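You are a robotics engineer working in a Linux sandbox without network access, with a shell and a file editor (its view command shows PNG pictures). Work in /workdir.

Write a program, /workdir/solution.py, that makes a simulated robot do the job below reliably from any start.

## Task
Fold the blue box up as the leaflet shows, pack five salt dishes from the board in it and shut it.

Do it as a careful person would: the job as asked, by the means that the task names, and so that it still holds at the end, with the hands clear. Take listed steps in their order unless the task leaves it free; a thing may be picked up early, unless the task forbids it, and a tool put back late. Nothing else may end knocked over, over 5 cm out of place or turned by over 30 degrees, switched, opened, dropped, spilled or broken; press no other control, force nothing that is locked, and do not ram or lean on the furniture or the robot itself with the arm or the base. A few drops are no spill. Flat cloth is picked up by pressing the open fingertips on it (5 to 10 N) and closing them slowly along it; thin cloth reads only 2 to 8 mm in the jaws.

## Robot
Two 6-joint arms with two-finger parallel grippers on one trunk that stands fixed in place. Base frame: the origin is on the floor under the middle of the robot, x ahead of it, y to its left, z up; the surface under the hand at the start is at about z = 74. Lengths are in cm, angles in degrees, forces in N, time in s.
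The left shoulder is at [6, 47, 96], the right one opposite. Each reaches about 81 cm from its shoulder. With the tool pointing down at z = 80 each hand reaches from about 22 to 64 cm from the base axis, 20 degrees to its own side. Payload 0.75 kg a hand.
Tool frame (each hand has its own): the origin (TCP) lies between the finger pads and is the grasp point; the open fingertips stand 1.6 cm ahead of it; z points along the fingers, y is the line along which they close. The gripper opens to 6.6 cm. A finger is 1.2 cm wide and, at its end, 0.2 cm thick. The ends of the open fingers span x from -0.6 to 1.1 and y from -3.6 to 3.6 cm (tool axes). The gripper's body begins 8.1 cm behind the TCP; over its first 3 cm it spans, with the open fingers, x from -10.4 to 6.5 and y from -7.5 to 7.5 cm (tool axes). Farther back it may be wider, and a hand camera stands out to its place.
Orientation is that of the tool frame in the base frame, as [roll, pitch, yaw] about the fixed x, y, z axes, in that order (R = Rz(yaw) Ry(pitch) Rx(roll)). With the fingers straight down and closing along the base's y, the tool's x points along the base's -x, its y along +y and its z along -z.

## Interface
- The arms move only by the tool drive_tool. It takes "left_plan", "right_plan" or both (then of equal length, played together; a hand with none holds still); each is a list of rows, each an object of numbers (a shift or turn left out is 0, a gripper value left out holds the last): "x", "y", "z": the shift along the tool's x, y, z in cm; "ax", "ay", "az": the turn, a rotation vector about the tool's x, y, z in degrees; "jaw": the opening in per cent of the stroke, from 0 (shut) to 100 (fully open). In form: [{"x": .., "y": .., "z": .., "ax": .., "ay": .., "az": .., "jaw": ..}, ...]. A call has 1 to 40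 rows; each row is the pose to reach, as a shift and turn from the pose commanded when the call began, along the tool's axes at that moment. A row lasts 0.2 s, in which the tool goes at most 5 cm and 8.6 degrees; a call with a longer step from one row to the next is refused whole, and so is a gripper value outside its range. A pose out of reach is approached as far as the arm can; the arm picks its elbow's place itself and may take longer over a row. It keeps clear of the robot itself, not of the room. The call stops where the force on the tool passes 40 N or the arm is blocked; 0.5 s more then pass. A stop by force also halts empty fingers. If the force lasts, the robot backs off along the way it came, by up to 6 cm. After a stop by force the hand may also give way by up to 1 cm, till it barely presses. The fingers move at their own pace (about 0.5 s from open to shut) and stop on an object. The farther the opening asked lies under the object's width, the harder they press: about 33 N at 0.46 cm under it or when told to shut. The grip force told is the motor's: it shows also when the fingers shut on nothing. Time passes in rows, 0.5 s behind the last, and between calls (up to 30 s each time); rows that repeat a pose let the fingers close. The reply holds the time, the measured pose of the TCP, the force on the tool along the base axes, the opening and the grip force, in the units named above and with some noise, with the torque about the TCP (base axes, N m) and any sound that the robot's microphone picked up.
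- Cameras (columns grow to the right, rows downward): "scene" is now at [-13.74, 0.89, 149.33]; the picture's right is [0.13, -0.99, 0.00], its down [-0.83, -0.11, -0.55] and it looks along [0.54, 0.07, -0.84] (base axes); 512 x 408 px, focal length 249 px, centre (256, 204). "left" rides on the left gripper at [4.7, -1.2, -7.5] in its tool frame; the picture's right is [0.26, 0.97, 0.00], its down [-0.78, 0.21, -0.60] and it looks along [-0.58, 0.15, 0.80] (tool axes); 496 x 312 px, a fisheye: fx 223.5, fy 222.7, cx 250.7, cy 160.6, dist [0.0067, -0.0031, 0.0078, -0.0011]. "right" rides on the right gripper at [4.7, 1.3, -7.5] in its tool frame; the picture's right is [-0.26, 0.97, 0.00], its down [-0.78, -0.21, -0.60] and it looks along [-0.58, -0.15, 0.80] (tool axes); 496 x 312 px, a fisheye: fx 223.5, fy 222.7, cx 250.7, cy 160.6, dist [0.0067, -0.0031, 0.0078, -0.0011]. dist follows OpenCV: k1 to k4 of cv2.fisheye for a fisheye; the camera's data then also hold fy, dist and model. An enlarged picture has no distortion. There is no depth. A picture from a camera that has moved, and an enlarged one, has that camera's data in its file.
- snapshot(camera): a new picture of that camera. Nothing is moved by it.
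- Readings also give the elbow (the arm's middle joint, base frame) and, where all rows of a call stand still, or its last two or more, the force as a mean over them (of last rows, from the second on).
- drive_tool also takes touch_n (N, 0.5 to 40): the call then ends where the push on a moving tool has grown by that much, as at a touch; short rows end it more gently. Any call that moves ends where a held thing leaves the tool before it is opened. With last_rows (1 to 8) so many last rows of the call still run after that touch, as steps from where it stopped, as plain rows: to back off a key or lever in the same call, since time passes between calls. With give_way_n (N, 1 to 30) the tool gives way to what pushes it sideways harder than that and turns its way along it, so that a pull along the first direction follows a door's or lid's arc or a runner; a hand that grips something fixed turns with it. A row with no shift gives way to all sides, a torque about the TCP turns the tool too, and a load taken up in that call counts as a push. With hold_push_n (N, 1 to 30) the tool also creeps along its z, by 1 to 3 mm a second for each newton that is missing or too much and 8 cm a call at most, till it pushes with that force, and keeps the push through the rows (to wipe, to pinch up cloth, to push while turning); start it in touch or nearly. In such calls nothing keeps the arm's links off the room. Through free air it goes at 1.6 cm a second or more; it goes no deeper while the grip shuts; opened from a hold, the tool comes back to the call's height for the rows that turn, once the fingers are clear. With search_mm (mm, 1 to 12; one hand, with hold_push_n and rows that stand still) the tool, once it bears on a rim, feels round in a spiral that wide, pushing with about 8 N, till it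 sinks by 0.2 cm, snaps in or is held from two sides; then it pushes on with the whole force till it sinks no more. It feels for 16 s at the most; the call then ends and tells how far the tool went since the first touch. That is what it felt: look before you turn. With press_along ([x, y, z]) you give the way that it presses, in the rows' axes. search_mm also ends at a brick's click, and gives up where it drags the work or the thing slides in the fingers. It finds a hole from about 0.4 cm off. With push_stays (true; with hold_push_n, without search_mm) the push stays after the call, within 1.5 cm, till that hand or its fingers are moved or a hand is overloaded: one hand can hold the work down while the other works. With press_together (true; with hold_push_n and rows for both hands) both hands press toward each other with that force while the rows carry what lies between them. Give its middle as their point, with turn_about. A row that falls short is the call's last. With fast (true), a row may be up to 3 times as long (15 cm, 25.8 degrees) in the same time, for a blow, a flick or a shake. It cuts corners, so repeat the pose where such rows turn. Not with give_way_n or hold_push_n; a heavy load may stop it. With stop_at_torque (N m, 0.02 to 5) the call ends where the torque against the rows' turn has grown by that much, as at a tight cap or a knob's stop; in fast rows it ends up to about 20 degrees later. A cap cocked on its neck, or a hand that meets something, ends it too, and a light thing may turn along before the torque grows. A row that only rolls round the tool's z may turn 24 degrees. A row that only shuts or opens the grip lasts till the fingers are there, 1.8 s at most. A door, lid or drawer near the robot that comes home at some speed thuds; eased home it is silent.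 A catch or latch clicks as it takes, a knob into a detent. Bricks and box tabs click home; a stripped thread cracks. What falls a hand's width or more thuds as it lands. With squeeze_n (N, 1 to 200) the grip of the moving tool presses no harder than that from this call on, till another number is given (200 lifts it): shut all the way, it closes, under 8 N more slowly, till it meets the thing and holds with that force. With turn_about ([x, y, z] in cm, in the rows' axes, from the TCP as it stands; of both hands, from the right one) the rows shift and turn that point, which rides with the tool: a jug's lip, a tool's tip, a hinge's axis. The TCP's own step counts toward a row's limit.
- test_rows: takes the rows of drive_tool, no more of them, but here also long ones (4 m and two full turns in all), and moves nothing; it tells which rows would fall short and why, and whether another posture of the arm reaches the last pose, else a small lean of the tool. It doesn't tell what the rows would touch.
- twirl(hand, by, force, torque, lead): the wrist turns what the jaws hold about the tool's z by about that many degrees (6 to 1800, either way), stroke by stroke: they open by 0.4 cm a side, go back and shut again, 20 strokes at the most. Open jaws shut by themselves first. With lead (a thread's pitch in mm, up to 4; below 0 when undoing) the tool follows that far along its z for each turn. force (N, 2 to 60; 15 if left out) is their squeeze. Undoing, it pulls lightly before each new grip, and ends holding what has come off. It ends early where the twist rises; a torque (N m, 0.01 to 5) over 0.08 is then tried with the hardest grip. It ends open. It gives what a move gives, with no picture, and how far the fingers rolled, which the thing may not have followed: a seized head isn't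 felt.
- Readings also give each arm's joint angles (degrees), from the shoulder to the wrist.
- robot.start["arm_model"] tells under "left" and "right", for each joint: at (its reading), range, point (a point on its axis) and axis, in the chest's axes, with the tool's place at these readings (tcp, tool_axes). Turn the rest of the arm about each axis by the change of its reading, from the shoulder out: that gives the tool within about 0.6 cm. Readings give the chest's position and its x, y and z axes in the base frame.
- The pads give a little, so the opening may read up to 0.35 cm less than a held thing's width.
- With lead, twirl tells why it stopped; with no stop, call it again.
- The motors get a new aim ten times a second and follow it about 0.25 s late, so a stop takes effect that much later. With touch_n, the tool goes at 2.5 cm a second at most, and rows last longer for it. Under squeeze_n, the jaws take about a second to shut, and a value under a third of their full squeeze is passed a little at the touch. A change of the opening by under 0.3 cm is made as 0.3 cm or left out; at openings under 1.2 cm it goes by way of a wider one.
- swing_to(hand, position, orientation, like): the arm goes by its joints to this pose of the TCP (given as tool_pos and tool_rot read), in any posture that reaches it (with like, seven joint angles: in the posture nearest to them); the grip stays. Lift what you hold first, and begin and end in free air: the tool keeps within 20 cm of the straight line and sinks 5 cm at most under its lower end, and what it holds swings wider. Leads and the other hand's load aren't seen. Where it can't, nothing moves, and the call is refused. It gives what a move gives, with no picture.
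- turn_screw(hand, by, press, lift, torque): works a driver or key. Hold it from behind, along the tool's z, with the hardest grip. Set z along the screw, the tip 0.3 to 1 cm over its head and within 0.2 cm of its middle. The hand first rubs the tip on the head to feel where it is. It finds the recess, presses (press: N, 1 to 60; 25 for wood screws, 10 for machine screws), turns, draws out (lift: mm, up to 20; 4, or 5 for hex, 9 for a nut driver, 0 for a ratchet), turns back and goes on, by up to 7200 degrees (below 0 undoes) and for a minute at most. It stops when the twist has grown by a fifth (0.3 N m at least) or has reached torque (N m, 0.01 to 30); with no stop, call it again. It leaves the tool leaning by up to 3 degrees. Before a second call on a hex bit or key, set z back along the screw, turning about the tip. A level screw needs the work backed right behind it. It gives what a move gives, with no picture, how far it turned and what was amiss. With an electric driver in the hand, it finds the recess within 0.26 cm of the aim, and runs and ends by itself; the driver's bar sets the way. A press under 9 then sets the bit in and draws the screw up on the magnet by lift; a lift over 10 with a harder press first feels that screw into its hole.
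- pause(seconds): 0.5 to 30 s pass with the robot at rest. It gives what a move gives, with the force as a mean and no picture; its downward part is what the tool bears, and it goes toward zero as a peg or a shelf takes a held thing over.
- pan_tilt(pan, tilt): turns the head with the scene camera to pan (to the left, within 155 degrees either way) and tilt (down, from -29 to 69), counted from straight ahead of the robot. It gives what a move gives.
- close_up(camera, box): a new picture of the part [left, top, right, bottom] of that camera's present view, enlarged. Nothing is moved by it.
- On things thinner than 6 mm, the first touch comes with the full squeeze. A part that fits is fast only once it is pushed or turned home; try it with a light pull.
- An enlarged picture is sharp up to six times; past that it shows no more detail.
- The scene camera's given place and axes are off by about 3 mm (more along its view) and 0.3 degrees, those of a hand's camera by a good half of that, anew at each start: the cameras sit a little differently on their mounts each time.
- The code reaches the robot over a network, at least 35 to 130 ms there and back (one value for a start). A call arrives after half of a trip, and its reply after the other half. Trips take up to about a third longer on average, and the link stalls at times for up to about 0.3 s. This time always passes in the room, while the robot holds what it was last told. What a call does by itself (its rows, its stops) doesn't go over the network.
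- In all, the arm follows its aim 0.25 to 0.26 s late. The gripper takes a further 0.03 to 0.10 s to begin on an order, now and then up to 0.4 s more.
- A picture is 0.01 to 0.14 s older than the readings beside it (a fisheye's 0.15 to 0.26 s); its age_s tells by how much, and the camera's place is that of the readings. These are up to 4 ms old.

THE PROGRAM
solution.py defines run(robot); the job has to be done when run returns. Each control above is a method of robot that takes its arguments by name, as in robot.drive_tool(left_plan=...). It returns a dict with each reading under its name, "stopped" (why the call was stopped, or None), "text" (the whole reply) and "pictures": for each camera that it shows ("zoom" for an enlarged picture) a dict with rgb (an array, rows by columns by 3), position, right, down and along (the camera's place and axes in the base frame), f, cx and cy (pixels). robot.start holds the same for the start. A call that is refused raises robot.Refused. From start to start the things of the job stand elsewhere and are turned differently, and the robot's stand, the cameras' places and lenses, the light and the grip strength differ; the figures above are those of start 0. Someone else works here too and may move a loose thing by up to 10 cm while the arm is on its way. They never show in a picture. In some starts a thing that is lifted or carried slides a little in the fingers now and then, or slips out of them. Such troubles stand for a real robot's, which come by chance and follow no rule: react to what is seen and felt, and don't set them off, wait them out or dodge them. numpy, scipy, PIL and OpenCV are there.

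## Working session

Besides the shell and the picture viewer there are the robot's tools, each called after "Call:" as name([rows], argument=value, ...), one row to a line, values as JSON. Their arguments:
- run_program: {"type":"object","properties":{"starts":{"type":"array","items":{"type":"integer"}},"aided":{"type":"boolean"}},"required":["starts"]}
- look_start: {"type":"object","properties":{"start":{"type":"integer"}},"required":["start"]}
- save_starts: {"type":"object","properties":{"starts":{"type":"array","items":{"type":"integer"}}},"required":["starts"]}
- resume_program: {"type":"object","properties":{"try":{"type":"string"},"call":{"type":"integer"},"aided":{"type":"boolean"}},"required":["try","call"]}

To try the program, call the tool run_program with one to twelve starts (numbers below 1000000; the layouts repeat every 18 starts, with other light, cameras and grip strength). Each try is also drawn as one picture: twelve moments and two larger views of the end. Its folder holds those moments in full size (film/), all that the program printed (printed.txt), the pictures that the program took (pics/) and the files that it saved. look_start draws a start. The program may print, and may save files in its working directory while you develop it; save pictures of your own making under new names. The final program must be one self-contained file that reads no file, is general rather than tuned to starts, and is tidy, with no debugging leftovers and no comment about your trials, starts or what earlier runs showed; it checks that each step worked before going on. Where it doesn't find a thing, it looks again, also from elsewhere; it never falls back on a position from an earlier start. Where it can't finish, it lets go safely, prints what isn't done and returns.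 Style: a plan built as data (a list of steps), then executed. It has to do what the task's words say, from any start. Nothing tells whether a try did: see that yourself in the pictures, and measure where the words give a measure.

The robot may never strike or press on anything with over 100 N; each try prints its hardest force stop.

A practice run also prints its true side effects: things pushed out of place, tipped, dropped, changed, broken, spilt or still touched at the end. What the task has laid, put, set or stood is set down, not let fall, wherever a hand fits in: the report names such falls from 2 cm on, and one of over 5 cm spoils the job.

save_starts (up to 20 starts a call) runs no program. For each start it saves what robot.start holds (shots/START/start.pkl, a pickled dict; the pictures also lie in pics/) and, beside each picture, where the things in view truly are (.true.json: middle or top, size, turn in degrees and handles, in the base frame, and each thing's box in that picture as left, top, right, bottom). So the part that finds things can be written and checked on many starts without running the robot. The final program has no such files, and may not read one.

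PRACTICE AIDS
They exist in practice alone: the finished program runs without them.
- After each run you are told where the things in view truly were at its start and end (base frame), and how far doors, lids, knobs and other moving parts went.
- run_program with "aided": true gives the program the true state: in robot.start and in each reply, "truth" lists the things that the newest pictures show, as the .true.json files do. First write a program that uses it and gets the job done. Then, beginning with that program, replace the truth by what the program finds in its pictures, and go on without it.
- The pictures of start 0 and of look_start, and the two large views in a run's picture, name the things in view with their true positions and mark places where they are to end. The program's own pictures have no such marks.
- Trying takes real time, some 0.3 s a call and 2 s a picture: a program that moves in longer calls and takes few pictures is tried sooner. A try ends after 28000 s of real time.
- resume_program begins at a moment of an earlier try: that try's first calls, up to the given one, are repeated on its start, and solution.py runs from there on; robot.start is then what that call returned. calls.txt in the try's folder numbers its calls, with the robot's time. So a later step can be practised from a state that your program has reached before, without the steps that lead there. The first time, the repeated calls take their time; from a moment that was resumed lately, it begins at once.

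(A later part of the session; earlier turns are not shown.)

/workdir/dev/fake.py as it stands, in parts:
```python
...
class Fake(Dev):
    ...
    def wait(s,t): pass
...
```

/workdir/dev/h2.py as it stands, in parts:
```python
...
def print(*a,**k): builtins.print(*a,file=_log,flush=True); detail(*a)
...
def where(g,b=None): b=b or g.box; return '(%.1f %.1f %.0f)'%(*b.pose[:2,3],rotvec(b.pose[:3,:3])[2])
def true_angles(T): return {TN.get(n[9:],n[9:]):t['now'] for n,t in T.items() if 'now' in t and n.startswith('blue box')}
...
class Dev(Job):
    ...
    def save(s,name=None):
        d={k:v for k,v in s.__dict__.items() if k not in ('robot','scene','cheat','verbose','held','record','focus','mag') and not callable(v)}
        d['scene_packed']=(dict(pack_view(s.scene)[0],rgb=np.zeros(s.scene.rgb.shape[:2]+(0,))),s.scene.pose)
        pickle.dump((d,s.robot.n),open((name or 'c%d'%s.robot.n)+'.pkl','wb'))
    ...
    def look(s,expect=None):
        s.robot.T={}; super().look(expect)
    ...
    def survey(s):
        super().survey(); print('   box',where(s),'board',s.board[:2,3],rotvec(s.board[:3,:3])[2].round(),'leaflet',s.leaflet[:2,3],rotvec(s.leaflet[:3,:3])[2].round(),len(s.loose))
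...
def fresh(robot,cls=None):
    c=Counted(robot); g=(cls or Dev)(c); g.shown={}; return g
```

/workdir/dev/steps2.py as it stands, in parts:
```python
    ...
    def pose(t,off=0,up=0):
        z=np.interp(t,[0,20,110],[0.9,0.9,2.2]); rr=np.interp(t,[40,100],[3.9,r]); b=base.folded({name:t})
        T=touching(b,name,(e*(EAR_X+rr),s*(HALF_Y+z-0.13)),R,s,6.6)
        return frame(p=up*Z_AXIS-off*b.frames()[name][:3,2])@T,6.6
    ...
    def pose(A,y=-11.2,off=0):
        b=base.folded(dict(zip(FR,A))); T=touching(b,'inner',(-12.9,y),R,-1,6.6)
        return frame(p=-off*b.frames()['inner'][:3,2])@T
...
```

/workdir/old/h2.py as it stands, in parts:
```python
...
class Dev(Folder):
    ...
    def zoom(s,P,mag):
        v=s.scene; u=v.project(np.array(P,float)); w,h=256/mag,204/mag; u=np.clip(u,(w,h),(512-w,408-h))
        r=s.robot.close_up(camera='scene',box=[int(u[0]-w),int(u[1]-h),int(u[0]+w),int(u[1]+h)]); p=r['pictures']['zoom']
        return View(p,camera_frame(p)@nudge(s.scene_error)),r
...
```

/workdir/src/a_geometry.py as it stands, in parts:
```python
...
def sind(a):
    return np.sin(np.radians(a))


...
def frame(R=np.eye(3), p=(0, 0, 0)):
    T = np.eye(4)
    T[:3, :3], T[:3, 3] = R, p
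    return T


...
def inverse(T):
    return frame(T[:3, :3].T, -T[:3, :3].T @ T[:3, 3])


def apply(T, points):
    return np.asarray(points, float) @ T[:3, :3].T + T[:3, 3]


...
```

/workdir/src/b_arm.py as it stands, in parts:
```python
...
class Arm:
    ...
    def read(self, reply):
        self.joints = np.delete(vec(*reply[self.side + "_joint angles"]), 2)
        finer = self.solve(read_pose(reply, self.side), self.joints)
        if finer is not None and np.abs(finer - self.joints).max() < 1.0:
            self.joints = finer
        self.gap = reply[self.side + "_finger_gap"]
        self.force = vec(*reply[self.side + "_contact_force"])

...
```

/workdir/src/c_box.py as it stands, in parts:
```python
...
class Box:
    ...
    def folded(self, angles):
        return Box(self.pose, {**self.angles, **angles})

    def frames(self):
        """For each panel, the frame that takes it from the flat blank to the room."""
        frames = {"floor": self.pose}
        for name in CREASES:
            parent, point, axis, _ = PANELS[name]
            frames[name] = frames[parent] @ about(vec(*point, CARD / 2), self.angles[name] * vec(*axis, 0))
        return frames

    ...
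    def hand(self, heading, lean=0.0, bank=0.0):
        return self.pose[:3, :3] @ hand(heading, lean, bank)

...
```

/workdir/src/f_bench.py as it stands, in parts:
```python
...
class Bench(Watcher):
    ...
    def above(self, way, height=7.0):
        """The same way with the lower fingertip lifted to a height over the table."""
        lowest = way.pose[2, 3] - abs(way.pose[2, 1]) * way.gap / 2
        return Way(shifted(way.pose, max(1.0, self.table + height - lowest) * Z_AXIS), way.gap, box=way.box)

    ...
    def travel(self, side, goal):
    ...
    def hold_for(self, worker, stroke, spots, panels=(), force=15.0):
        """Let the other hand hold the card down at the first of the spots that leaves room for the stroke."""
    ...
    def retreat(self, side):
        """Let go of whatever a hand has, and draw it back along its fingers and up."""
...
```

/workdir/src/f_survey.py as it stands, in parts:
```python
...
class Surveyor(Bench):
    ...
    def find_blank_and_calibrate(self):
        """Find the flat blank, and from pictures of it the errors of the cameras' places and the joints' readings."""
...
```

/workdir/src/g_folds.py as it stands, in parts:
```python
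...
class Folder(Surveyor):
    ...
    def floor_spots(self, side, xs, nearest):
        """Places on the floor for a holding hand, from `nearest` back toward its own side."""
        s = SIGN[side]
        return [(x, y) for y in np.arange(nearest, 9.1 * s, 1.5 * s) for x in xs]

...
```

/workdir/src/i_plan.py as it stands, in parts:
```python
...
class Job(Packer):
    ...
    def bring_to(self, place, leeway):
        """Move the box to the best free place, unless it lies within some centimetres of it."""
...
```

```bash
cd /workdir; ls runs | tail -22; cat runs/092*/log.txt | head -70; cat dev/lib.py | head -60; cat dev/log.py
```

```text
080_start8
081_start8
082_start8
083_start8
084_start10
085_start10
086_start8
087_start0
087_start16
087_start4
088_start0
089_start0
090_start0
090_start13
090_start16
090_start21
090_start28
090_start4
091_start0
091_start13
092_start0
092_start22
   box (29.7 -12.8 -12) board [38. 16.] 76.0 leaflet [ 65.  -12.5] -14.0 5
  [56] (32.5 -15.6 -12) 
flat 64 (33.9 -16.8 -13)
b10 p3.5 d1.5 land -0.09 [-16.93  -0.01] [ -7. -17.   4.] [-16.89   0.56] rs 9
b10 p3.5 d3.0 land -0.12 [-16.94  -0.07] [ -4. -11.   8.] [-16.87   0.52] rs 9
b10 p2.5 d2.0 land -0.10 [-16.92  -0.12] [ -4. -13.   7.] [-16.88   0.49] rs 8
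b10 p5.0 d2.0 land -0.12 [-16.9   -0.09] [ -6. -20.   6.] [-16.87   0.46] rs 8
b10 p3.5 d0.0 land -0.17 [-16.86  -0.1 ] [ -2. -16.   9.] [-16.83   0.55] rs 9
  NOTE 115 r5 r force
  NOTE 117 r10 r force
  NOTE 119 r18 r force
b20 p3.5 blocked
b20 p3.5 d3.0 land -0.16 [-17.58  -0.05] [-11. -29.  23.] [-16.92   0.5 ] rs 8
  NOTE 134 r5 r force
b20 p2.5 d2.0 land -0.16 [-17.37  -0.05] [ -8. -28.  20.] [-16.83   0.49] rs 8
b20 p5.0 d2.0 land -0.10 [-16.89  -0.04] [ -7. -23.  12.] [-16.84   0.54] rs 8
b20 p3.5 d0.0 land -0.15 [-16.88  -0.06] [ -9. -15.   6.] [-16.82   0.52] rs 9
b15 p3.5 d2.0 land -0.08 [-16.9   -0.09] [ -6. -19.   7.] [-16.29   0.92] rs 0
20 0.5 [-16.13   1.4 ] [ -3.  -2. -11.]
28 0.5 [-16.05   1.81] [ -3.  -1. -10.]
36 0.5 [-15.94   2.26] [ -2.  -3. -11.]
44 0.5 [-15.69   2.69] [ -4.  -2. -11.]
   box (42.7 -26.1 13) board [52.5  2.5] 88.0 leaflet [ 72. -19.] -6.0 5
  [55] (33.5 -26.2 16) 
flat 56 (33.6 -26.2 16)
b10 p3.5 d1.5 land -0.11 [-16.89  -0.02] [ 14. -12. -10.] [-16.8   0.7] rs 11
b10 p3.5 d3.0 land -0.13 [-16.84  -0.07] [  8. -10.  -8.] [-16.79   0.72] rs 12
b10 p2.5 d2.0 land -0.09 [-16.93  -0.06] [ 12. -10.  -7.] [-16.86   0.59] rs 10
b10 p5.0 d2.0 land -0.11 [-16.88  -0.07] [  6. -17.  -8.] [-16.81   0.75] rs 12
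b10 p3.5 d0.0 land -0.10 [-16.89  -0.05] [  6. -13. -11.] [-16.81   0.73] rs 12
b20 p3.5 d1.5 land -0.05 [-16.87  -0.02] [ 13. -14.  -8.] [-16.76   0.83] rs 12
b20 p3.5 d3.0 land -0.12 [-16.89  -0.03] [ 14. -15.  -7.] [-16.83   0.69] rs 10
b20 p2.5 d2.0 land -0.09 [-16.85  -0.01] [ 11. -10. -11.] [-16.18   0.75] rs 0
b20 p5.0 d2.0 land -0.14 [-16.84   0.01] [ 12. -18. -10.] [-16.76   0.82] rs 13
b20 p3.5 d0.0 land -0.12 [-16.82   0.03] [ 12. -14. -10.] [-16.76   0.72] rs 11
b15 p3.5 d2.0 land -0.11 [-16.83  -0.04] [ 13. -15.  -8.] [-16.78   0.69] rs 11
20 15.9 [-16.71   1.03] [  1. -10. -14.]
28 0.9 [-15.68   1.59] [ 12.   1. -11.]
36 0.9 [-15.54   2.01] [ 12.   1. -10.]
44 0.9 [-15.29   2.48] [  0.  -1. -11.]
import glob, glob as _g
for _f in sorted(_g.glob('/workdir/src/[a-y]_*.py')): exec(compile(open(_f).read(),_f,'exec'))
import pickle, json, sys, time
np.set_printoptions(suppress=True,precision=2,linewidth=200)
def sheet(ims,cols,scale=1.0):
    h=max(i.shape[0] for i in ims); w=max(i.shape[1] for i in ims)
    rows=(len(ims)+cols-1)//cols
    o=np.zeros((rows*h,cols*w,3),np.uint8)
    for k,i in enumerate(ims):
        o[k//cols*h:k//cols*h+i.shape[0],k%cols*w:k%cols*w+i.shape[1]]=i
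    if scale!=1: o=cv2.resize(o,None,fx=scale,fy=scale,interpolation=cv2.INTER_AREA if scale<1 else cv2.INTER_CUBIC)
    return o
def truth_of(s):
    th={'dishes':[]}
    for c in ['scene','left','right']:
        for t in json.load(open(f'/workdir/shots/{s}/pics/000_{c}.true.json'))['things']:
            if t['name']=='salt dish':
                if t['centre'] not in th['dishes']: th['dishes'].append(t['centre'])
            else: th[t['name']]=t
    return th
def start_of(s): return pickle.load(open(f'/workdir/shots/{s}/start.pkl','rb'))
def pic(run,n):
    f=glob.glob('/workdir/runs/%s*/pics/%03d_*.png'%(run,n))[0]; j=json.load(open(f[:-3]+'json')); j['rgb']=cv2.imread(f)[:,:,::-1]; return j
import sys,glob
for r in [r for a in sys.argv[1:] or [sorted(glob.glob('/workdir/runs/*'))[-1].split('/')[-1][:3]] for r in sorted(glob.glob('/workdir/runs/'+(a if '_' in a else a+'*')))]:
    print(r.split('/')[-1])
    t=open(r+'/log.txt').read().replace('\n   ',' | ').replace('\n  ',' | '); import re; t=re.sub(r'Not done: ([^;]*);.*',r'ND \1',t); t=re.sub(r' +',' ',t).replace('\n',' '); print(t if len(t)<3000 else t[:2400]+' ...... '+t[-500:])
```

```bash
cd /workdir; cat > solution.py <<'E'
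import sys; sys.path.insert(0,'/workdir/dev')
from h2 import *
def run(robot):
    import fcntl
    with open('/workdir/dev/counter','a+') as f:
        fcntl.flock(f,fcntl.LOCK_EX); f.seek(0); k=len(f.read()); f.write('x')
    bank,push,speed=[(10,7,2),(10,7,1),(10,9,2),(15,6,3),(10,5,3),(20,7,2)][k%6]
    g=fresh(robot); g.record=False; g.find_blank_and_calibrate(); g.survey(); g.bring_to(FLAT_PLACE,2.0); g.save('flat'); print('flat',g.robot.n,where(g),bank,push,speed)
    name='right side'
    def mk(bank,x=0):
        R=g.box.hand(0,0,bank)
        def way(angle,off,level,up=0.0,push=0.0,down=0.0):
            box=g.box.folded({name:angle}); panel=box.frames()[name]
            point=apply(panel,(x,-SIDE_TOP-off,level))+up*Z_AXIS
            return Way(frame(R,point+R[:,1]*STROKE/2),STROKE,push*panel[:3,1]-down*Z_AXIS,box)
        return way
    w=mk(20); g.hold_for('right',Stroke([w(0,1,0.1)],[w(0,0,0.1),mk(10,3)(0,0,0.1)],[],(name,)),g.floor_spots('left',(0,),-1.0))
    g.travel('right',g.above(w(0,1,0.1)))
    def tipy():
        a=g.arms['right']; return apply(inverse(g.box.pose)@a.tip(),(0,-STROKE/2,0))[1:]
    def rs():
        g.robot.T={}; g.zoom(g.box.at(0,-15,0)[None],14); return true_angles(g.robot.T).get(name,-9)
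    def F(): return (g.arms['right'].force@g.box.pose[:3,:3]).round()
    for rep in range(2):
            g.look(); way=mk(bank); lv=0.2*sind(bank)
            try:
                g.go('right',[way(0,0.5,lv,0.7)],settle=1)
                landed=g.go('right',[way(0,0.5,lv),way(0,0.5,lv,down=5)],speed=2,mode=PRESSING)[2]; lv+=landed+0.02
                g.go('right',[way(0,0.5,lv),way(0,0,lv),way(0,-0.05,lv,push=3.5)],speed=1,mode=PRESSING); print(' at',tipy(),F())
                g.go('right',[way(3,-0.08,lv,push=4),way(7,-0.08,lv,push=push)]+[way(a,-0.1,lv,push=push) for a in (14,21,28,35,42)],speed=speed,mode=PRESSING)
                print(' up',tipy(),F(),rs()); g.wait(3); print(' held',tipy(),rs())
                g.go('right',[way(42,0,lv),way(42,1.0,lv)],speed=5,mode=PRESSING); g.wait(2); print(' rest',rs())
                if rs()>11: break
            except Blocked as e: print('blocked'); g.retreat('right')
    g.look()
E
rm -f dev/counter
```

```text
(no output)
```

Call:
run_program(starts=[0,22,13,5,16,11], aided=true)

```text
start 0: the program ran to its end; ended at 169 s after 97 calls; force stops 0; side effects: gift box is still touched; picture: runs/093_start0/film.png
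truly, at the start (base frame, cm): blue box middle [29.3, -13.0, 74.1], turned -102.0 degrees; salt dish middle [41.1, 11.5, 76.4], turned -103.0 degrees; blue box inside top [29.5, -13.1, 74.3], turned -102.0 degrees; salt dish middle [31.0, 21.6, 76.4], turned -103.0 degrees; salt dish middle [46.6, 18.1, 76.4], turned -103.0 degrees; salt dish middle [33.3, 13.3, 76.4], turned -103.0 degrees; salt dish middle [38.8, 19.8, 76.4], turned -103.0 degrees; board middle [38.0, 16.1, 74.6], turned -103.0 degrees; blue box left side middle [32.3, 1.8, 74.1], turned to 0.0 degrees (shut 90.0, open 0.0); blue box left front ear middle [24.3, 3.4, 74.1], turned to 0.0 degrees (shut 90.0, open 0.0); blue box left back ear middle [40.2, 0.1, 74.1], turned to 0.0 degrees (shut 90.0, open 0.0); blue box front wall middle [21.3, -11.4, 74.1], turned to -0.0 degrees (shut 90.0, open 0.0); blue box wall top middle [19.1, -10.9, 74.1], turned to -0.0 degrees (shut 90.0, open 0.0); blue box inner wall middle [16.9, -10.5, 74.1], turned to -0.0 degrees (shut 90.0, open 0.0); blue box back wall middle [37.2, -14.7, 74.1], turned to -0.0 degrees (shut 90.0, open 0.0); blue box left lid wing middle [47.8, -2.5, 74.1], turned to 0.0 degrees (shut 90.0, open 0.0)
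truly, at the end (base frame, cm): blue box middle [33.1, -16.7, 74.1], turned -102.0 degrees; salt dish middle [41.1, 11.5, 76.4], turned -103.0 degrees; blue box inside top [33.3, -16.7, 74.3], turned -102.0 degrees; salt dish middle [31.0, 21.6, 76.4], turned -103.0 degrees; salt dish middle [46.6, 18.1, 76.4], turned -103.0 degrees; salt dish middle [33.3, 13.3, 76.4], turned -103.0 degrees; blue box right side middle [29.9, -31.5, 74.1], turned to 0.0 degrees (shut 90.0, open 0.0); blue box front wall middle [25.2, -14.9, 74.2], turned to 0.2 degrees (shut 90.0, open 0.0); blue box back wall middle [41.1, -18.5, 74.1], turned to 0.0 degrees (shut 90.0, open 0.0); blue box right back ear middle [37.7, -33.2, 74.2], turned to 0.1 degrees (shut 90.0, open 0.0); blue box wall top middle [23.0, -14.5, 74.2], turned to -0.0 degrees (shut 90.0, open 0.0); blue box right front ear middle [21.8, -29.7, 74.2], turned to 0.0 degrees (shut 90.0, open 0.0); blue box inner wall middle [20.8, -14.0, 74.2], turned to -0.0 degrees (shut 90.0, open 0.0); blue box left side middle [36.4, -1.9, 74.2], turned to 0.1 degrees (shut 90.0, open 0.0); blue box lid middle [48.5, -20.1, 74.2], turned to -0.0 degrees (shut 90.0, open 0.0); blue box right lid wing middle [45.7, -33.9, 74.2], turned to 0.0 degrees (shut 90.0, open 0.0)
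truly, parts that move: blue box left side turns from 90 (shut) to 0 (open) degrees: 0 at the start, 0 to 0.1 on the way, 0.1 at the end; blue box left front ear turns from 90 (shut) to 0 (open) degrees: 0 at the start, 0 to 0 on the way, 0 at the end; blue box left back ear turns from 90 (shut) to 0 (open) degrees: 0 at the start, 0 to 0.2 on the way, 0.2 at the end; blue box front wall turns from 90 (shut) to 0 (open) degrees: -0 at the start, -0 to 0.2 on the way, 0.2 at the end; blue box wall top turns from 90 (shut) to 0 (open) degrees: -0 at the start, -0 to -0 on the way, -0 at the end; blue box inner wall turns from 90 (shut) to 0 (open) degrees: -0 at the start, -0 to -0 on the way, -0 at the end; blue box back wall turns from 90 (shut) to 0 (open) degrees: -0 at the start, -0 to -0 on the way, 0 at the end; blue box left lid wing turns from 90 (shut) to 0 (open) degrees: 0 at the start, 0 to 0 on the way, 0 at the end

start 22: the program ran to its end; ended at 152 s after 89 calls; force stops 0; side effects: gift box is still touched; picture: runs/093_start22/film.png
truly, at the start (base frame, cm): blue box middle [42.7, -26.0, 74.1], turned -77.0 degrees; salt dish middle [62.4, 6.3, 76.4], turned -91.0 degrees; blue box inside top [42.9, -25.9, 74.3], turned -77.0 degrees; salt dish middle [46.4, 6.6, 76.4], turned -91.0 degrees; salt dish middle [58.2, -1.2, 76.4], turned -91.0 degrees; salt dish middle [54.4, 6.4, 76.4], turned -91.0 degrees; salt dish middle [50.2, -1.1, 76.4], turned -91.0 degrees; blue box back wall middle [50.7, -24.2, 74.1], turned to -0.0 degrees (shut 90.0, open 0.0); blue box right side middle [46.1, -40.7, 74.1], turned to 0.0 degrees (shut 90.0, open 0.0); blue box right back ear middle [53.9, -38.9, 74.1], turned to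 0.0 degrees (shut 90.0, open 0.0); blue box front wall middle [34.8, -27.8, 74.1], turned to -0.0 degrees (shut 90.0, open 0.0); blue box right front ear middle [38.0, -42.5, 74.1], turned to 0.0 degrees (shut 90.0, open 0.0); blue box wall top middle [32.6, -28.3, 74.1], turned to -0.0 degrees (shut 90.0, open 0.0); blue box lid middle [58.1, -22.5, 74.1], turned to -0.0 degrees (shut 90.0, open 0.0); blue box right lid wing middle [61.5, -36.2, 74.1], turned to 0.0 degrees (shut 90.0, open 0.0); blue box inner wall middle [30.4, -28.8, 74.1], turned to 0.0 degrees (shut 90.0, open 0.0)
truly, at the end (base frame, cm): blue box middle [33.0, -25.9, 74.1], turned -75.0 degrees; salt dish middle [62.4, 6.3, 76.4], turned -91.0 degrees; blue box inside top [33.1, -25.8, 74.3], turned -75.0 degrees; salt dish middle [46.4, 6.6, 76.4], turned -91.0 degrees; salt dish middle [58.2, -1.2, 76.4], turned -91.0 degrees; salt dish middle [54.4, 6.4, 76.4], turned -91.0 degrees; salt dish middle [50.2, -1.1, 76.4], turned -91.0 degrees; blue box right side middle [36.9, -40.3, 74.9], turned to 21.7 degrees (shut 90.0, open 0.0); blue box left side middle [28.9, -11.3, 74.1], turned to 0.1 degrees (shut 90.0, open 0.0); blue box right back ear middle [44.7, -38.1, 74.9], turned to 0.1 degrees (shut 90.0, open 0.0); blue box right front ear middle [29.0, -42.5, 74.9], turned to 0.0 degrees (shut 90.0, open 0.0); blue box left back ear middle [36.7, -9.2, 74.2], turned to 0.1 degrees (shut 90.0, open 0.0); blue box left front ear middle [21.0, -13.5, 74.2], turned to -0.0 degrees (shut 90.0, open 0.0); blue box back wall middle [40.8, -23.7, 74.1], turned to 0.1 degrees (shut 90.0, open 0.0); blue box front wall middle [25.1, -28.0, 74.1], turned to 0.0 degrees (shut 90.0, open 0.0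); blue box wall top middle [22.9, -28.6, 74.2], turned to -0.0 degrees (shut 90.0, open 0.0)
truly, parts that move: blue box back wall turns from 90 (shut) to 0 (open) degrees: -0 at the start, -0 to 0.1 on the way, 0.1 at the end; blue box right side turns from 90 (shut) to 0 (open) degrees: 0 at the start, 0 to 45.4 on the way, 21.7 at the end; blue box right back ear turns from 90 (shut) to 0 (open) degrees: 0 at the start, 0 to 0.1 on the way, 0.1 at the end; blue box front wall turns from 90 (shut) to 0 (open) degrees: -0 at the start, -0 to -0 on the way, 0 at the end; blue box right front ear turns from 90 (shut) to 0 (open) degrees: 0 at the start, 0 to 0 on the way, 0 at the end; blue box wall top turns from 90 (shut) to 0 (open) degrees: -0 at the start, -0 to -0 on the way, -0 at the end; blue box lid turns from 90 (shut) to 0 (open) degrees: -0 at the start, -0 to -0 on the way, 0 at the end; blue box right lid wing turns from 90 (shut) to 0 (open) degrees: 0 at the start, 0 to 0.1 on the way, 0.1 at the end

start 13: the program ran to its end; ended at 141 s after 77 calls; force stops 0; side effects: gift box is still touched; picture: runs/093_start13/film.png
truly, at the start (base frame, cm): blue box middle [32.9, -14.4, 74.1], turned -62.0 degrees; salt dish middle [43.1, 25.3, 76.4], turned -86.0 degrees; blue box inside top [33.1, -14.3, 74.3], turned -62.0 degrees; salt dish middle [51.1, 25.9, 76.4], turned -86.0 degrees; salt dish middle [39.7, 17.5, 76.4], turned -86.0 degrees; salt dish middle [47.6, 18.0, 76.4], turned -86.0 degrees; salt dish middle [35.2, 24.8, 76.4], turned -86.0 degrees; blue box back wall middle [40.1, -10.6, 74.1], turned to -0.0 degrees (shut 90.0, open 0.0); blue box left side middle [25.8, -1.1, 74.1], turned to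 0.0 degrees (shut 90.0, open 0.0); blue box left back ear middle [32.9, 2.7, 74.1], turned to 0.0 degrees (shut 90.0, open 0.0); blue box lid middle [46.8, -7.0, 74.1], turned to -0.0 degrees (shut 90.0, open 0.0); blue box front wall middle [25.7, -18.2, 74.1], turned to -0.0 degrees (shut 90.0, open 0.0); blue box left lid wing middle [40.4, 5.6, 74.1], turned to 0.0 degrees (shut 90.0, open 0.0); blue box wall top middle [23.7, -19.3, 74.1], turned to -0.0 degrees (shut 90.0, open 0.0); blue box left front ear middle [18.5, -5.0, 74.1], turned to 0.0 degrees (shut 90.0, open 0.0); blue box inner wall middle [21.8, -20.4, 74.1], turned to 0.0 degrees (shut 90.0, open 0.0)
truly, at the end (base frame, cm): blue box middle [33.2, -16.9, 74.1], turned -62.0 degrees; salt dish middle [43.1, 25.3, 76.4], turned -86.0 degrees; blue box inside top [33.3, -16.8, 74.3], turned -62.0 degrees; salt dish middle [51.1, 25.9, 76.4], turned -86.0 degrees; salt dish middle [47.6, 18.0, 76.4], turned -86.0 degrees; blue box right side middle [40.2, -30.1, 74.9], turned to 23.9 degrees (shut 90.0, open 0.0); blue box front wall middle [26.0, -20.7, 74.2], turned to 0.1 degrees (shut 90.0, open 0.0); blue box back wall middle [40.3, -13.1, 74.1], turned to 0.1 degrees (shut 90.0, open 0.0); blue box right back ear middle [47.3, -26.3, 74.9], turned to 0.2 degrees (shut 90.0, open 0.0); blue box right front ear middle [32.9, -33.9, 74.9], turned to 0.1 degrees (shut 90.0, open 0.0); blue box wall top middle [24.0, -21.8, 74.2], turned to -0.0 degrees (shut 90.0, open 0.0); blue box inner wall middle [22.0, -22.8, 74.2], turned to -0.0 degrees (shut 90.0, open 0.0); blue box left side middle [26.1, -3.5, 74.2], turned to 0.2 degrees (shut 90.0, open 0.0); blue box lid middle [47.1, -9.5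, 74.2], turned to -0.1 degrees (shut 90.0, open 0.0); blue box right lid wing middle [53.9, -21.9, 74.2], turned to 0.0 degrees (shut 90.0, open 0.0); blue box left back ear middle [33.2, 0.2, 74.2], turned to 0.1 degrees (shut 90.0, open 0.0)
truly, parts that move: blue box back wall turns from 90 (shut) to 0 (open) degrees: -0 at the start, -0 to 0.1 on the way, 0.1 at the end; blue box left side turns from 90 (shut) to 0 (open) degrees: 0 at the start, 0 to 0.2 on the way, 0.2 at the end; blue box left back ear turns from 90 (shut) to 0 (open) degrees: 0 at the start, 0 to 0.1 on the way, 0.1 at the end; blue box lid turns from 90 (shut) to 0 (open) degrees: -0 at the start, -0.1 to -0 on the way, -0.1 at the end; blue box front wall turns from 90 (shut) to 0 (open) degrees: -0 at the start, -0 to 0.1 on the way, 0.1 at the end; blue box left lid wing turns from 90 (shut) to 0 (open) degrees: 0 at the start, 0 to 0 on the way, 0 at the end; blue box wall top turns from 90 (shut) to 0 (open) degrees: -0 at the start, -0 to -0 on the way, -0 at the end; blue box left front ear turns from 90 (shut) to 0 (open) degrees: 0 at the start, 0 to 0 on the way, -0 at the end

start 5: the program ran to its end; ended at 145 s after 76 calls; force stops 0; side effects: gift box is still touched; picture: runs/093_start5/film.png
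truly, at the start (base frame, cm): blue box middle [34.4, -12.7, 74.1], turned -69.0 degrees; salt dish middle [37.8, 14.0, 76.4], turned -90.0 degrees; blue box inside top [34.6, -12.6, 74.3], turned -69.0 degrees; salt dish middle [41.8, 21.5, 76.4], turned -90.0 degrees; salt dish middle [49.8, 21.5, 76.4], turned -90.0 degrees; salt dish middle [45.8, 13.9, 76.4], turned -90.0 degrees; salt dish middle [33.8, 21.6, 76.4], turned -90.0 degrees; blue box back wall middle [42.0, -9.7, 74.1], turned to -0.0 degrees (shut 90.0, open 0.0); blue box left side middle [28.9, 1.4, 74.1], turned to 0.0 degrees (shut 90.0, open 0.0); blue box left back ear middle [36.4, 4.3, 74.1], turned to 0.0 degrees (shut 90.0, open 0.0); blue box front wall middle [26.9, -15.7, 74.1], turned to -0.0 degrees (shut 90.0, open 0.0); blue box lid middle [49.1, -7.0, 74.1], turned to -0.0 degrees (shut 90.0, open 0.0); blue box left front ear middle [21.2, -1.7, 74.1], turned to 0.0 degrees (shut 90.0, open 0.0); blue box wall top middle [24.7, -16.5, 74.1], turned to -0.0 degrees (shut 90.0, open 0.0); blue box left lid wing middle [44.2, 6.3, 74.1], turned to 0.0 degrees (shut 90.0, open 0.0); blue box inner wall middle [22.7, -17.3, 74.1], turned to 0.0 degrees (shut 90.0, open 0.0)
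truly, at the end (base frame, cm): blue box middle [33.4, -15.9, 74.1], turned -68.0 degrees; blue box inside top [33.5, -15.9, 74.3], turned -68.0 degrees; salt dish middle [41.8, 21.5, 76.4], turned -90.0 degrees; salt dish middle [49.8, 21.5, 76.4], turned -90.0 degrees; salt dish middle [45.8, 13.9, 76.4], turned -90.0 degrees; salt dish middle [33.8, 21.6, 76.4], turned -90.0 degrees; blue box right side middle [39.0, -29.9, 74.8], turned to 20.0 degrees (shut 90.0, open 0.0); blue box back wall middle [40.9, -12.9, 74.1], turned to 0.1 degrees (shut 90.0, open 0.0); blue box front wall middle [25.8, -19.0, 74.1], turned to 0.0 degrees (shut 90.0, open 0.0); blue box right back ear middle [46.4, -26.8, 74.8], turned to 0.2 degrees (shut 90.0, open 0.0); blue box right front ear middle [31.3, -32.9, 74.8], turned to -0.0 degrees (shut 90.0, open 0.0); blue box wall top middle [23.7, -19.9, 74.2], turned to -0.0 degrees (shut 90.0, open 0.0); blue box inner wall middle [21.6, -20.7, 74.2], turned to -0.0 degrees (shut 90.0, open 0.0); blue box lid middle [47.9, -10.1, 74.2], turned to -0.1 degrees (shut 90.0, open 0.0); blue box left side middle [27.7, -1.9, 74.2], turned to 0.1 degrees (shut 90.0, open 0.0); blue box right lid wing middle [53.5, -23.0, 74.2], turned to 0.0 degrees (shut 90.0, open 0.0)
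truly, parts that move: blue box back wall turns from 90 (shut) to 0 (open) degrees: -0 at the start, -0 to 0.1 on the way, 0.1 at the end; blue box left side turns from 90 (shut) to 0 (open) degrees: 0 at the start, 0 to 0.1 on the way, 0.1 at the end; blue box left back ear turns from 90 (shut) to 0 (open) degrees: 0 at the start, 0 to 0.1 on the way, 0.1 at the end; blue box front wall turns from 90 (shut) to 0 (open) degrees: -0 at the start, -0 to -0 on the way, 0 at the end; blue box lid turns from 90 (shut) to 0 (open) degrees: -0 at the start, -0.1 to -0 on the way, -0.1 at the end; blue box left front ear turns from 90 (shut) to 0 (open) degrees: 0 at the start, 0 to 0 on the way, 0 at the end; blue box wall top turns from 90 (shut) to 0 (open) degrees: -0 at the start, -0 to -0 on the way, -0 at the end; blue box left lid wing turns from 90 (shut) to 0 (open) degrees: 0 at the start, 0 to 0 on the way, 0 at the end

start 16: the program ran to its end; ended at 143 s after 78 calls; force stops 0; side effects: gift box is still touched; picture: runs/093_start16/film.png
truly, at the start (base frame, cm): blue box middle [32.9, -14.2, 74.1], turned -103.0 degrees; salt dish middle [33.7, 20.9, 76.4], turned -93.0 degrees; blue box inside top [33.1, -14.3, 74.3], turned -103.0 degrees; salt dish middle [41.7, 20.5, 76.4], turned -93.0 degrees; salt dish middle [45.3, 12.7, 76.4], turned -93.0 degrees; salt dish middle [37.3, 13.1, 76.4], turned -93.0 degrees; salt dish middle [49.7, 20.0, 76.4], turned -93.0 degrees; board middle [41.5, 16.7, 74.6], turned -93.0 degrees; blue box front wall middle [25.0, -12.4, 74.1], turned to -0.0 degrees (shut 90.0, open 0.0); blue box left front ear middle [28.2, 2.3, 74.1], turned to 0.0 degrees (shut 90.0, open 0.0);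 blue box wall top middle [22.8, -11.9, 74.1], turned to -0.0 degrees (shut 90.0, open 0.0); blue box inner wall middle [20.6, -11.4, 74.1], turned to 0.0 degrees (shut 90.0, open 0.0); blue box left side middle [36.3, 0.5, 74.1], turned to 0.0 degrees (shut 90.0, open 0.0); blue box back wall middle [40.9, -16.0, 74.1], turned to -0.0 degrees (shut 90.0, open 0.0); blue box left back ear middle [44.1, -1.3, 74.1], turned to 0.0 degrees (shut 90.0, open 0.0); blue box right front ear middle [21.6, -27.1, 74.1], turned to 0.0 degrees (shut 90.0, open 0.0)
truly, at the end (base frame, cm): blue box middle [34.7, -16.5, 74.1], turned -103.0 degrees; salt dish middle [33.7, 20.9, 76.4], turned -93.0 degrees; blue box inside top [34.9, -16.5, 74.3], turned -103.0 degrees; salt dish middle [41.7, 20.5, 76.4], turned -93.0 degrees; salt dish middle [45.3, 12.7, 76.4], turned -93.0 degrees; salt dish middle [49.7, 20.0, 76.4], turned -93.0 degrees; blue box right side middle [31.4, -31.1, 74.8], turned to 20.7 degrees (shut 90.0, open 0.0); blue box front wall middle [26.8, -14.7, 74.2], turned to 0.1 degrees (shut 90.0, open 0.0); blue box back wall middle [42.7, -18.3, 74.1], turned to 0.1 degrees (shut 90.0, open 0.0); blue box right back ear middle [39.3, -32.9, 74.8], turned to 0.2 degrees (shut 90.0, open 0.0); blue box right front ear middle [23.4, -29.3, 74.8], turned to 0.0 degrees (shut 90.0, open 0.0); blue box wall top middle [24.6, -14.2, 74.2], turned to 0.0 degrees (shut 90.0, open 0.0); blue box inner wall middle [22.4, -13.7, 74.2], turned to 0.0 degrees (shut 90.0, open 0.0); blue box left side middle [38.1, -1.8, 74.2], turned to 0.1 degrees (shut 90.0, open 0.0); blue box lid middle [50.1, -20.0, 74.2], turned to -0.0 degrees (shut 90.0, open 0.0); blue box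 right lid wing middle [47.2, -33.8, 74.2], turned to 0.0 degrees (shut 90.0, open 0.0)
truly, parts that move: blue box front wall turns from 90 (shut) to 0 (open) degrees: -0 at the start, -0 to 0.1 on the way, 0.1 at the end; blue box left front ear turns from 90 (shut) to 0 (open) degrees: 0 at the start, 0 to 0 on the way, 0 at the end; blue box wall top turns from 90 (shut) to 0 (open) degrees: -0 at the start, -0 to -0 on the way, 0 at the end; blue box inner wall turns from 90 (shut) to 0 (open) degrees: 0 at the start, 0 to 0 on the way, 0 at the end; blue box left side turns from 90 (shut) to 0 (open) degrees: 0 at the start, 0 to 0.1 on the way, 0.1 at the end; blue box back wall turns from 90 (shut) to 0 (open) degrees: -0 at the start, -0 to 0.1 on the way, 0.1 at the end; blue box left back ear turns from 90 (shut) to 0 (open) degrees: 0 at the start, 0 to 0.1 on the way, 0.1 at the end; blue box right front ear turns from 90 (shut) to 0 (open) degrees: 0 at the start, 0 to 0 on the way, 0 at the end

start 11: the program ran to its end; ended at 159 s after 91 calls; force stops 0; side effects: gift box is still touched; picture: runs/093_start11/film.png
truly, at the start (base frame, cm): blue box middle [37.2, -20.8, 74.1], turned -98.0 degrees; salt dish middle [33.6, 16.7, 76.4], turned -94.0 degrees; blue box inside top [37.3, -20.8, 74.3], turned -98.0 degrees; salt dish middle [37.1, 8.8, 76.4], turned -94.0 degrees; salt dish middle [41.6, 16.2, 76.4], turned -94.0 degrees; salt dish middle [49.6, 15.7, 76.4], turned -94.0 degrees; salt dish middle [45.1, 8.3, 76.4], turned -94.0 degrees; blue box front wall middle [29.1, -19.7, 74.1], turned to -0.0 degrees (shut 90.0, open 0.0); blue box wall top middle [26.8, -19.4, 74.1], turned to -0.0 degrees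 (shut 90.0, open 0.0); blue box left front ear middle [31.0, -4.7, 74.1], turned to 0.0 degrees (shut 90.0, open 0.0); blue box left side middle [39.2, -5.8, 74.1], turned to 0.0 degrees (shut 90.0, open 0.0); blue box inner wall middle [24.6, -19.1, 74.1], turned to 0.0 degrees (shut 90.0, open 0.0); blue box back wall middle [45.2, -21.9, 74.1], turned to -0.0 degrees (shut 90.0, open 0.0); blue box left back ear middle [47.2, -6.9, 74.1], turned to 0.0 degrees (shut 90.0, open 0.0); board middle [41.3, 12.4, 74.6], turned -94.0 degrees; blue box right front ear middle [27.0, -34.6, 74.1], turned to 0.0 degrees (shut 90.0, open 0.0)
truly, at the end (base frame, cm): blue box middle [34.7, -18.1, 74.1], turned -97.0 degrees; salt dish middle [33.6, 16.7, 76.4], turned -94.0 degrees; blue box inside top [34.8, -18.1, 74.3], turned -97.0 degrees; salt dish middle [49.6, 15.7, 76.4], turned -94.0 degrees; salt dish middle [45.1, 8.3, 76.4], turned -94.0 degrees; blue box right side middle [32.8, -32.9, 75.0], turned to 25.1 degrees (shut 90.0, open 0.0); blue box front wall middle [26.6, -17.1, 74.2], turned to 0.2 degrees (shut 90.0, open 0.0); blue box back wall middle [42.7, -19.1, 74.1], turned to 0.1 degrees (shut 90.0, open 0.0); blue box right back ear middle [40.8, -33.8, 75.0], turned to 0.1 degrees (shut 90.0, open 0.0); blue box right front ear middle [24.6, -31.8, 75.0], turned to -0.0 degrees (shut 90.0, open 0.0); blue box wall top middle [24.3, -16.8, 74.2], turned to -0.0 degrees (shut 90.0, open 0.0); blue box inner wall middle [22.1, -16.5, 74.2], turned to -0.0 degrees (shut 90.0, open 0.0); blue box left side middle [36.5, -3.1, 74.2], turned to 0.1 degrees (shut 90.0, open 0.0); blue box lid middle [50.3, -20.0, 74.2], turned to -0.0 degrees (shut 90.0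, open 0.0); blue box left front ear middle [28.3, -2.1, 74.2], turned to -0.0 degrees (shut 90.0, open 0.0); blue box left back ear middle [44.5, -4.1, 74.2], turned to 0.2 degrees (shut 90.0, open 0.0)
truly, parts that move: blue box front wall turns from 90 (shut) to 0 (open) degrees: -0 at the start, -0 to 0.2 on the way, 0.2 at the end; blue box wall top turns from 90 (shut) to 0 (open) degrees: -0 at the start, -0 to -0 on the way, -0 at the end; blue box left front ear turns from 90 (shut) to 0 (open) degrees: 0 at the start, 0 to 0 on the way, -0 at the end; blue box left side turns from 90 (shut) to 0 (open) degrees: 0 at the start, 0 to 0.1 on the way, 0.1 at the end; blue box inner wall turns from 90 (shut) to 0 (open) degrees: 0 at the start, 0 to 0 on the way, -0 at the end; blue box back wall turns from 90 (shut) to 0 (open) degrees: -0 at the start, -0 to 0.1 on the way, 0.1 at the end; blue box left back ear turns from 90 (shut) to 0 (open) degrees: 0 at the start, 0 to 0.2 on the way, 0.2 at the end; blue box right front ear turns from 90 (shut) to 0 (open) degrees: 0 at the start, 0 to 0 on the way, -0 at the end
```

```bash
cd /workdir; for r in runs/093*; do echo $r; tail -n +2 $r/log.txt; done; python3 dev/log.py 090_start13; cat runs/090_start13/detail.txt | tail -40
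```

```text
runs/093_start0
  [56] (32.3 -15.2 -12) 
  [64] (33.6 -16.7 -13) 
flat 64 (33.6 -16.8 -13) 20 7 2
 at [-16.88   0.  ] [ -7. -21.   7.]
 up [-15.34   2.61] [ -3.  -3. -11.] 0.3
 held [-15.21   2.76] 0.3
 rest 0.3
 at [-16.92   0.02] [ -8. -19.   8.]
 up [-15.43   2.66] [ -3.  -2. -10.] 0.0
 held [-15.29   2.78] 0.0
 rest 0.0
runs/093_start11
  [57] (34.6 -18.1 -7) 
flat 57 (34.8 -18.1 -6) 10 7 2
 at [-16.87   0.03] [ -6. -16.   8.]
 up [-15.07   2.48] [ -2.  -2. -10.] 7.8
 held [-14.97   2.57] 7.8
 rest 7.8
  [78] rs=8
 at [-16.8   -0.04] [ -7. -14.   5.]
 up [-15.64   2.37] [  1.  -7. -10.] 48.7
 held [-15.52   2.49] 50.6
 rest 25.1
  [91] rs=25 ERR rs 2/25
runs/093_start13
flat 56 (34.0 -17.0 28) 10 5 3
 at [-17.01  -0.14] [ -4. -13.   8.]
 up [-15.79   2.66] [ 12. -10.  -6.] 47.2
 held [-15.68   2.79] 48.9
 rest 23.9
  [77] rs=24
runs/093_start16
flat 57 (34.1 -16.7 -13) 10 9 2
 at [-16.98  -0.01] [ -3. -14.  11.]
 up [-15.83   2.59] [  0. -12.  -8.] 42.4
 held [-15.72   2.68] 44.3
 rest 20.7
  [78] rs=21 ERR rs 0/21
runs/093_start22
  [55] (33.1 -26.3 15) 
flat 55 (33.1 -26.2 15) 15 6 3
 at [-16.37   0.21] [13. -4. -8.]
 up [-14.91   2.38] [  9.  -3. -11.] 0.0
 held [-14.84   2.41] 0.0
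 rest 0.0
 at [-16.91  -0.05] [ 11. -13. -11.]
 up [-15.83   2.61] [ 12. -12.  -7.] 43.9
 held [-15.71   2.7 ] 45.4
 rest 21.7
  [89] rs=22
runs/093_start5
flat 57 (34.3 -16.9 21) 10 7 1
 at [-16.85   0.03] [ -2. -11.   5.]
 up [-15.69   2.64] [ -8. -14.  -3.] 40.7
 held [-15.58   2.75] 42.9
 rest 20.0
  [76] rs=20
090_start13
 box (33.9 -14.3 28) board [42.5 21. ] 94.0 leaflet [ 63.5 -12. ] -8.0 5 1.peel_side c48 | [128] rs=24 2.fold_side c128 | [141] rs=50 3.crease_by_lever c141 | [172] ls=21 4.fold_side c172 | NOTE 183 r3 l force | [193] (35.7 -17.4 2) ls=94 lfe=-40 lbe=-40 5.fold_side c193 | [214] rs=95 rfe=-43 rbe=-43 6.fold_ear c214 | [234] rbe=90 7.fold_ear c234 | [247] rs=89 rfe=73 | [261] rfe=89 8.fold_ear c261 | [275] (30.8 -13.0 -21) lbe=38 | [286] rs=92 | [299] (34.1 -16.4 -1) ls=92 lbe=88 9.fold_ear c299 | [312] (35.2 -15.8 2) lfe=88 10.crease_by_lever c312 | [335] front=21 11.raise_front c335 | [353] front=37 | [366] front=49 12.roll_front c366 | NOTE 406 click, click | [413] front=89 top=80 inner=99 13.crease_back c413 | [428] back=16 14.raise_back c428 | [447] back=36 rw=19 15.crease_lid c447 | [460] (27.1 -12.6 -7) ERR pose 1.00 0.5 lid 42/1 back 6/36 | [463] (27.1 -12.6 -7)  16.fold_wing c463 | trouble the right hand has no room for its work | trouble the right hand has no room for its work | trouble the right hand has no room for its work | trouble the right hand has no room for its work | trouble the right hand has no room for its work Stopped: the right hand has no room for its work. ND fold the lid's right wing cpu 43 of 61 
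12.roll_front c366
   right roll 1.5 [-8.0, 5]
   left holder 0.9 [3.5, [4.5, 6.0], -50, 36]
  [383] p24 held front=91 top=99 inner=54 rfe=92 tip [-5.21 -8.04  1.83] F [-4. -5. 10.] gap 3.93
  [385] p25 held top=96 inner=58 tip [-5.36 -8.04  1.89] F [15.  6. -7.] gap 2.91
  [387] p26 held top=90 inner=67 rfe=90 tip [-5.52 -8.03  1.94] F [17.  9. -6.] gap 2.67
  [389] p27 held inner=70 tip [-5.6  -8.02  1.94] F [ 4. -0. 14.] gap 2.64
  [391] p28 held top=86 rfe=94 tip [-5.62 -8.    1.93] F [-2. -7. 13.] gap 2.61
  [393] p29 held top=83 inner=78 rfe=90 tip [-5.71 -8.06  1.95] F [18.  6. 16.] gap 2.52
  [395] p30 held inner=81 tip [-5.84 -8.04  1.96] F [12.  3. 16.] gap 2.46
  [397] p31 held top=71 inner=99 tip [-5.97 -8.04  2.01] F [ 6.  0. 19.] gap 2.04
  [399] p32 held  tip [-6.01 -8.04  2.02] F [10.  1. 22.] gap 1.98
  [401] p33 held inner=102 tip [-6.04 -8.01  2.01] F [ 9.  1. 23.] gap 1.92
  [403] p34 held inner=109 tip [-6.22 -8.01  1.98] F [ 2. -2. 21.] gap 1.56
  [405] p35 held  tip [-5.97 -8.02  1.85] F [10.  6. -1.] gap 0.84
  NOTE 406  click, click
  [407] p36 held top=80 inner=101 tip [-6.34 -7.96  1.61] F [-8. -4. 10.] gap 1.89
  [413] front=89 top=80 inner=99
13.crease_back c413
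   right tipping 1.5 [48, -4, 5]
  [423] p37 held back=38 TILT 46 tip [-1.17 -3.83 10.03] F [-11.  -4.   5.] gap 0.96
  [428] back=16
14.raise_back c428
   right under_wing 0.9 [17.5, 50, -10, 0]
   left clamp 1.5 [3, 25, 0]
  [441] p38 held back=72 tuck=-3 rw=38 TILT 6 tip [  6.46 -12.83  14.01] F [12. -4. -8.] gap 6.60
  [447] back=36 rw=19
15.crease_lid c447
   right bend 1.5 [50, -6, 0, 0]
  [456] p39 held back=36 tuck=2 rw=19 tip [-0.56 -6.13  9.98] F [1. 0. 5.] gap 0.00
  [460] (27.1 -12.6 -7)  ERR pose 1.00 0.5 lid 42/1 back 6/36
  [463] (27.1 -12.6 -7) 
16.fold_wing c463
   trouble the right hand has no room for its work
   trouble the right hand has no room for its work
   trouble the right hand has no room for its work
   trouble the right hand has no room for its work
   trouble the right hand has no room for its work
Stopped: the right hand has no room for its work. Not done: fold the lid's right wing; fold the lid's left wing; fold the lid's flap; pack dish 1; pack dish 2; pack dish 3; pack dish 4; pack dish 5; shut the lid; push the board back.
cpu 43 of 61
```

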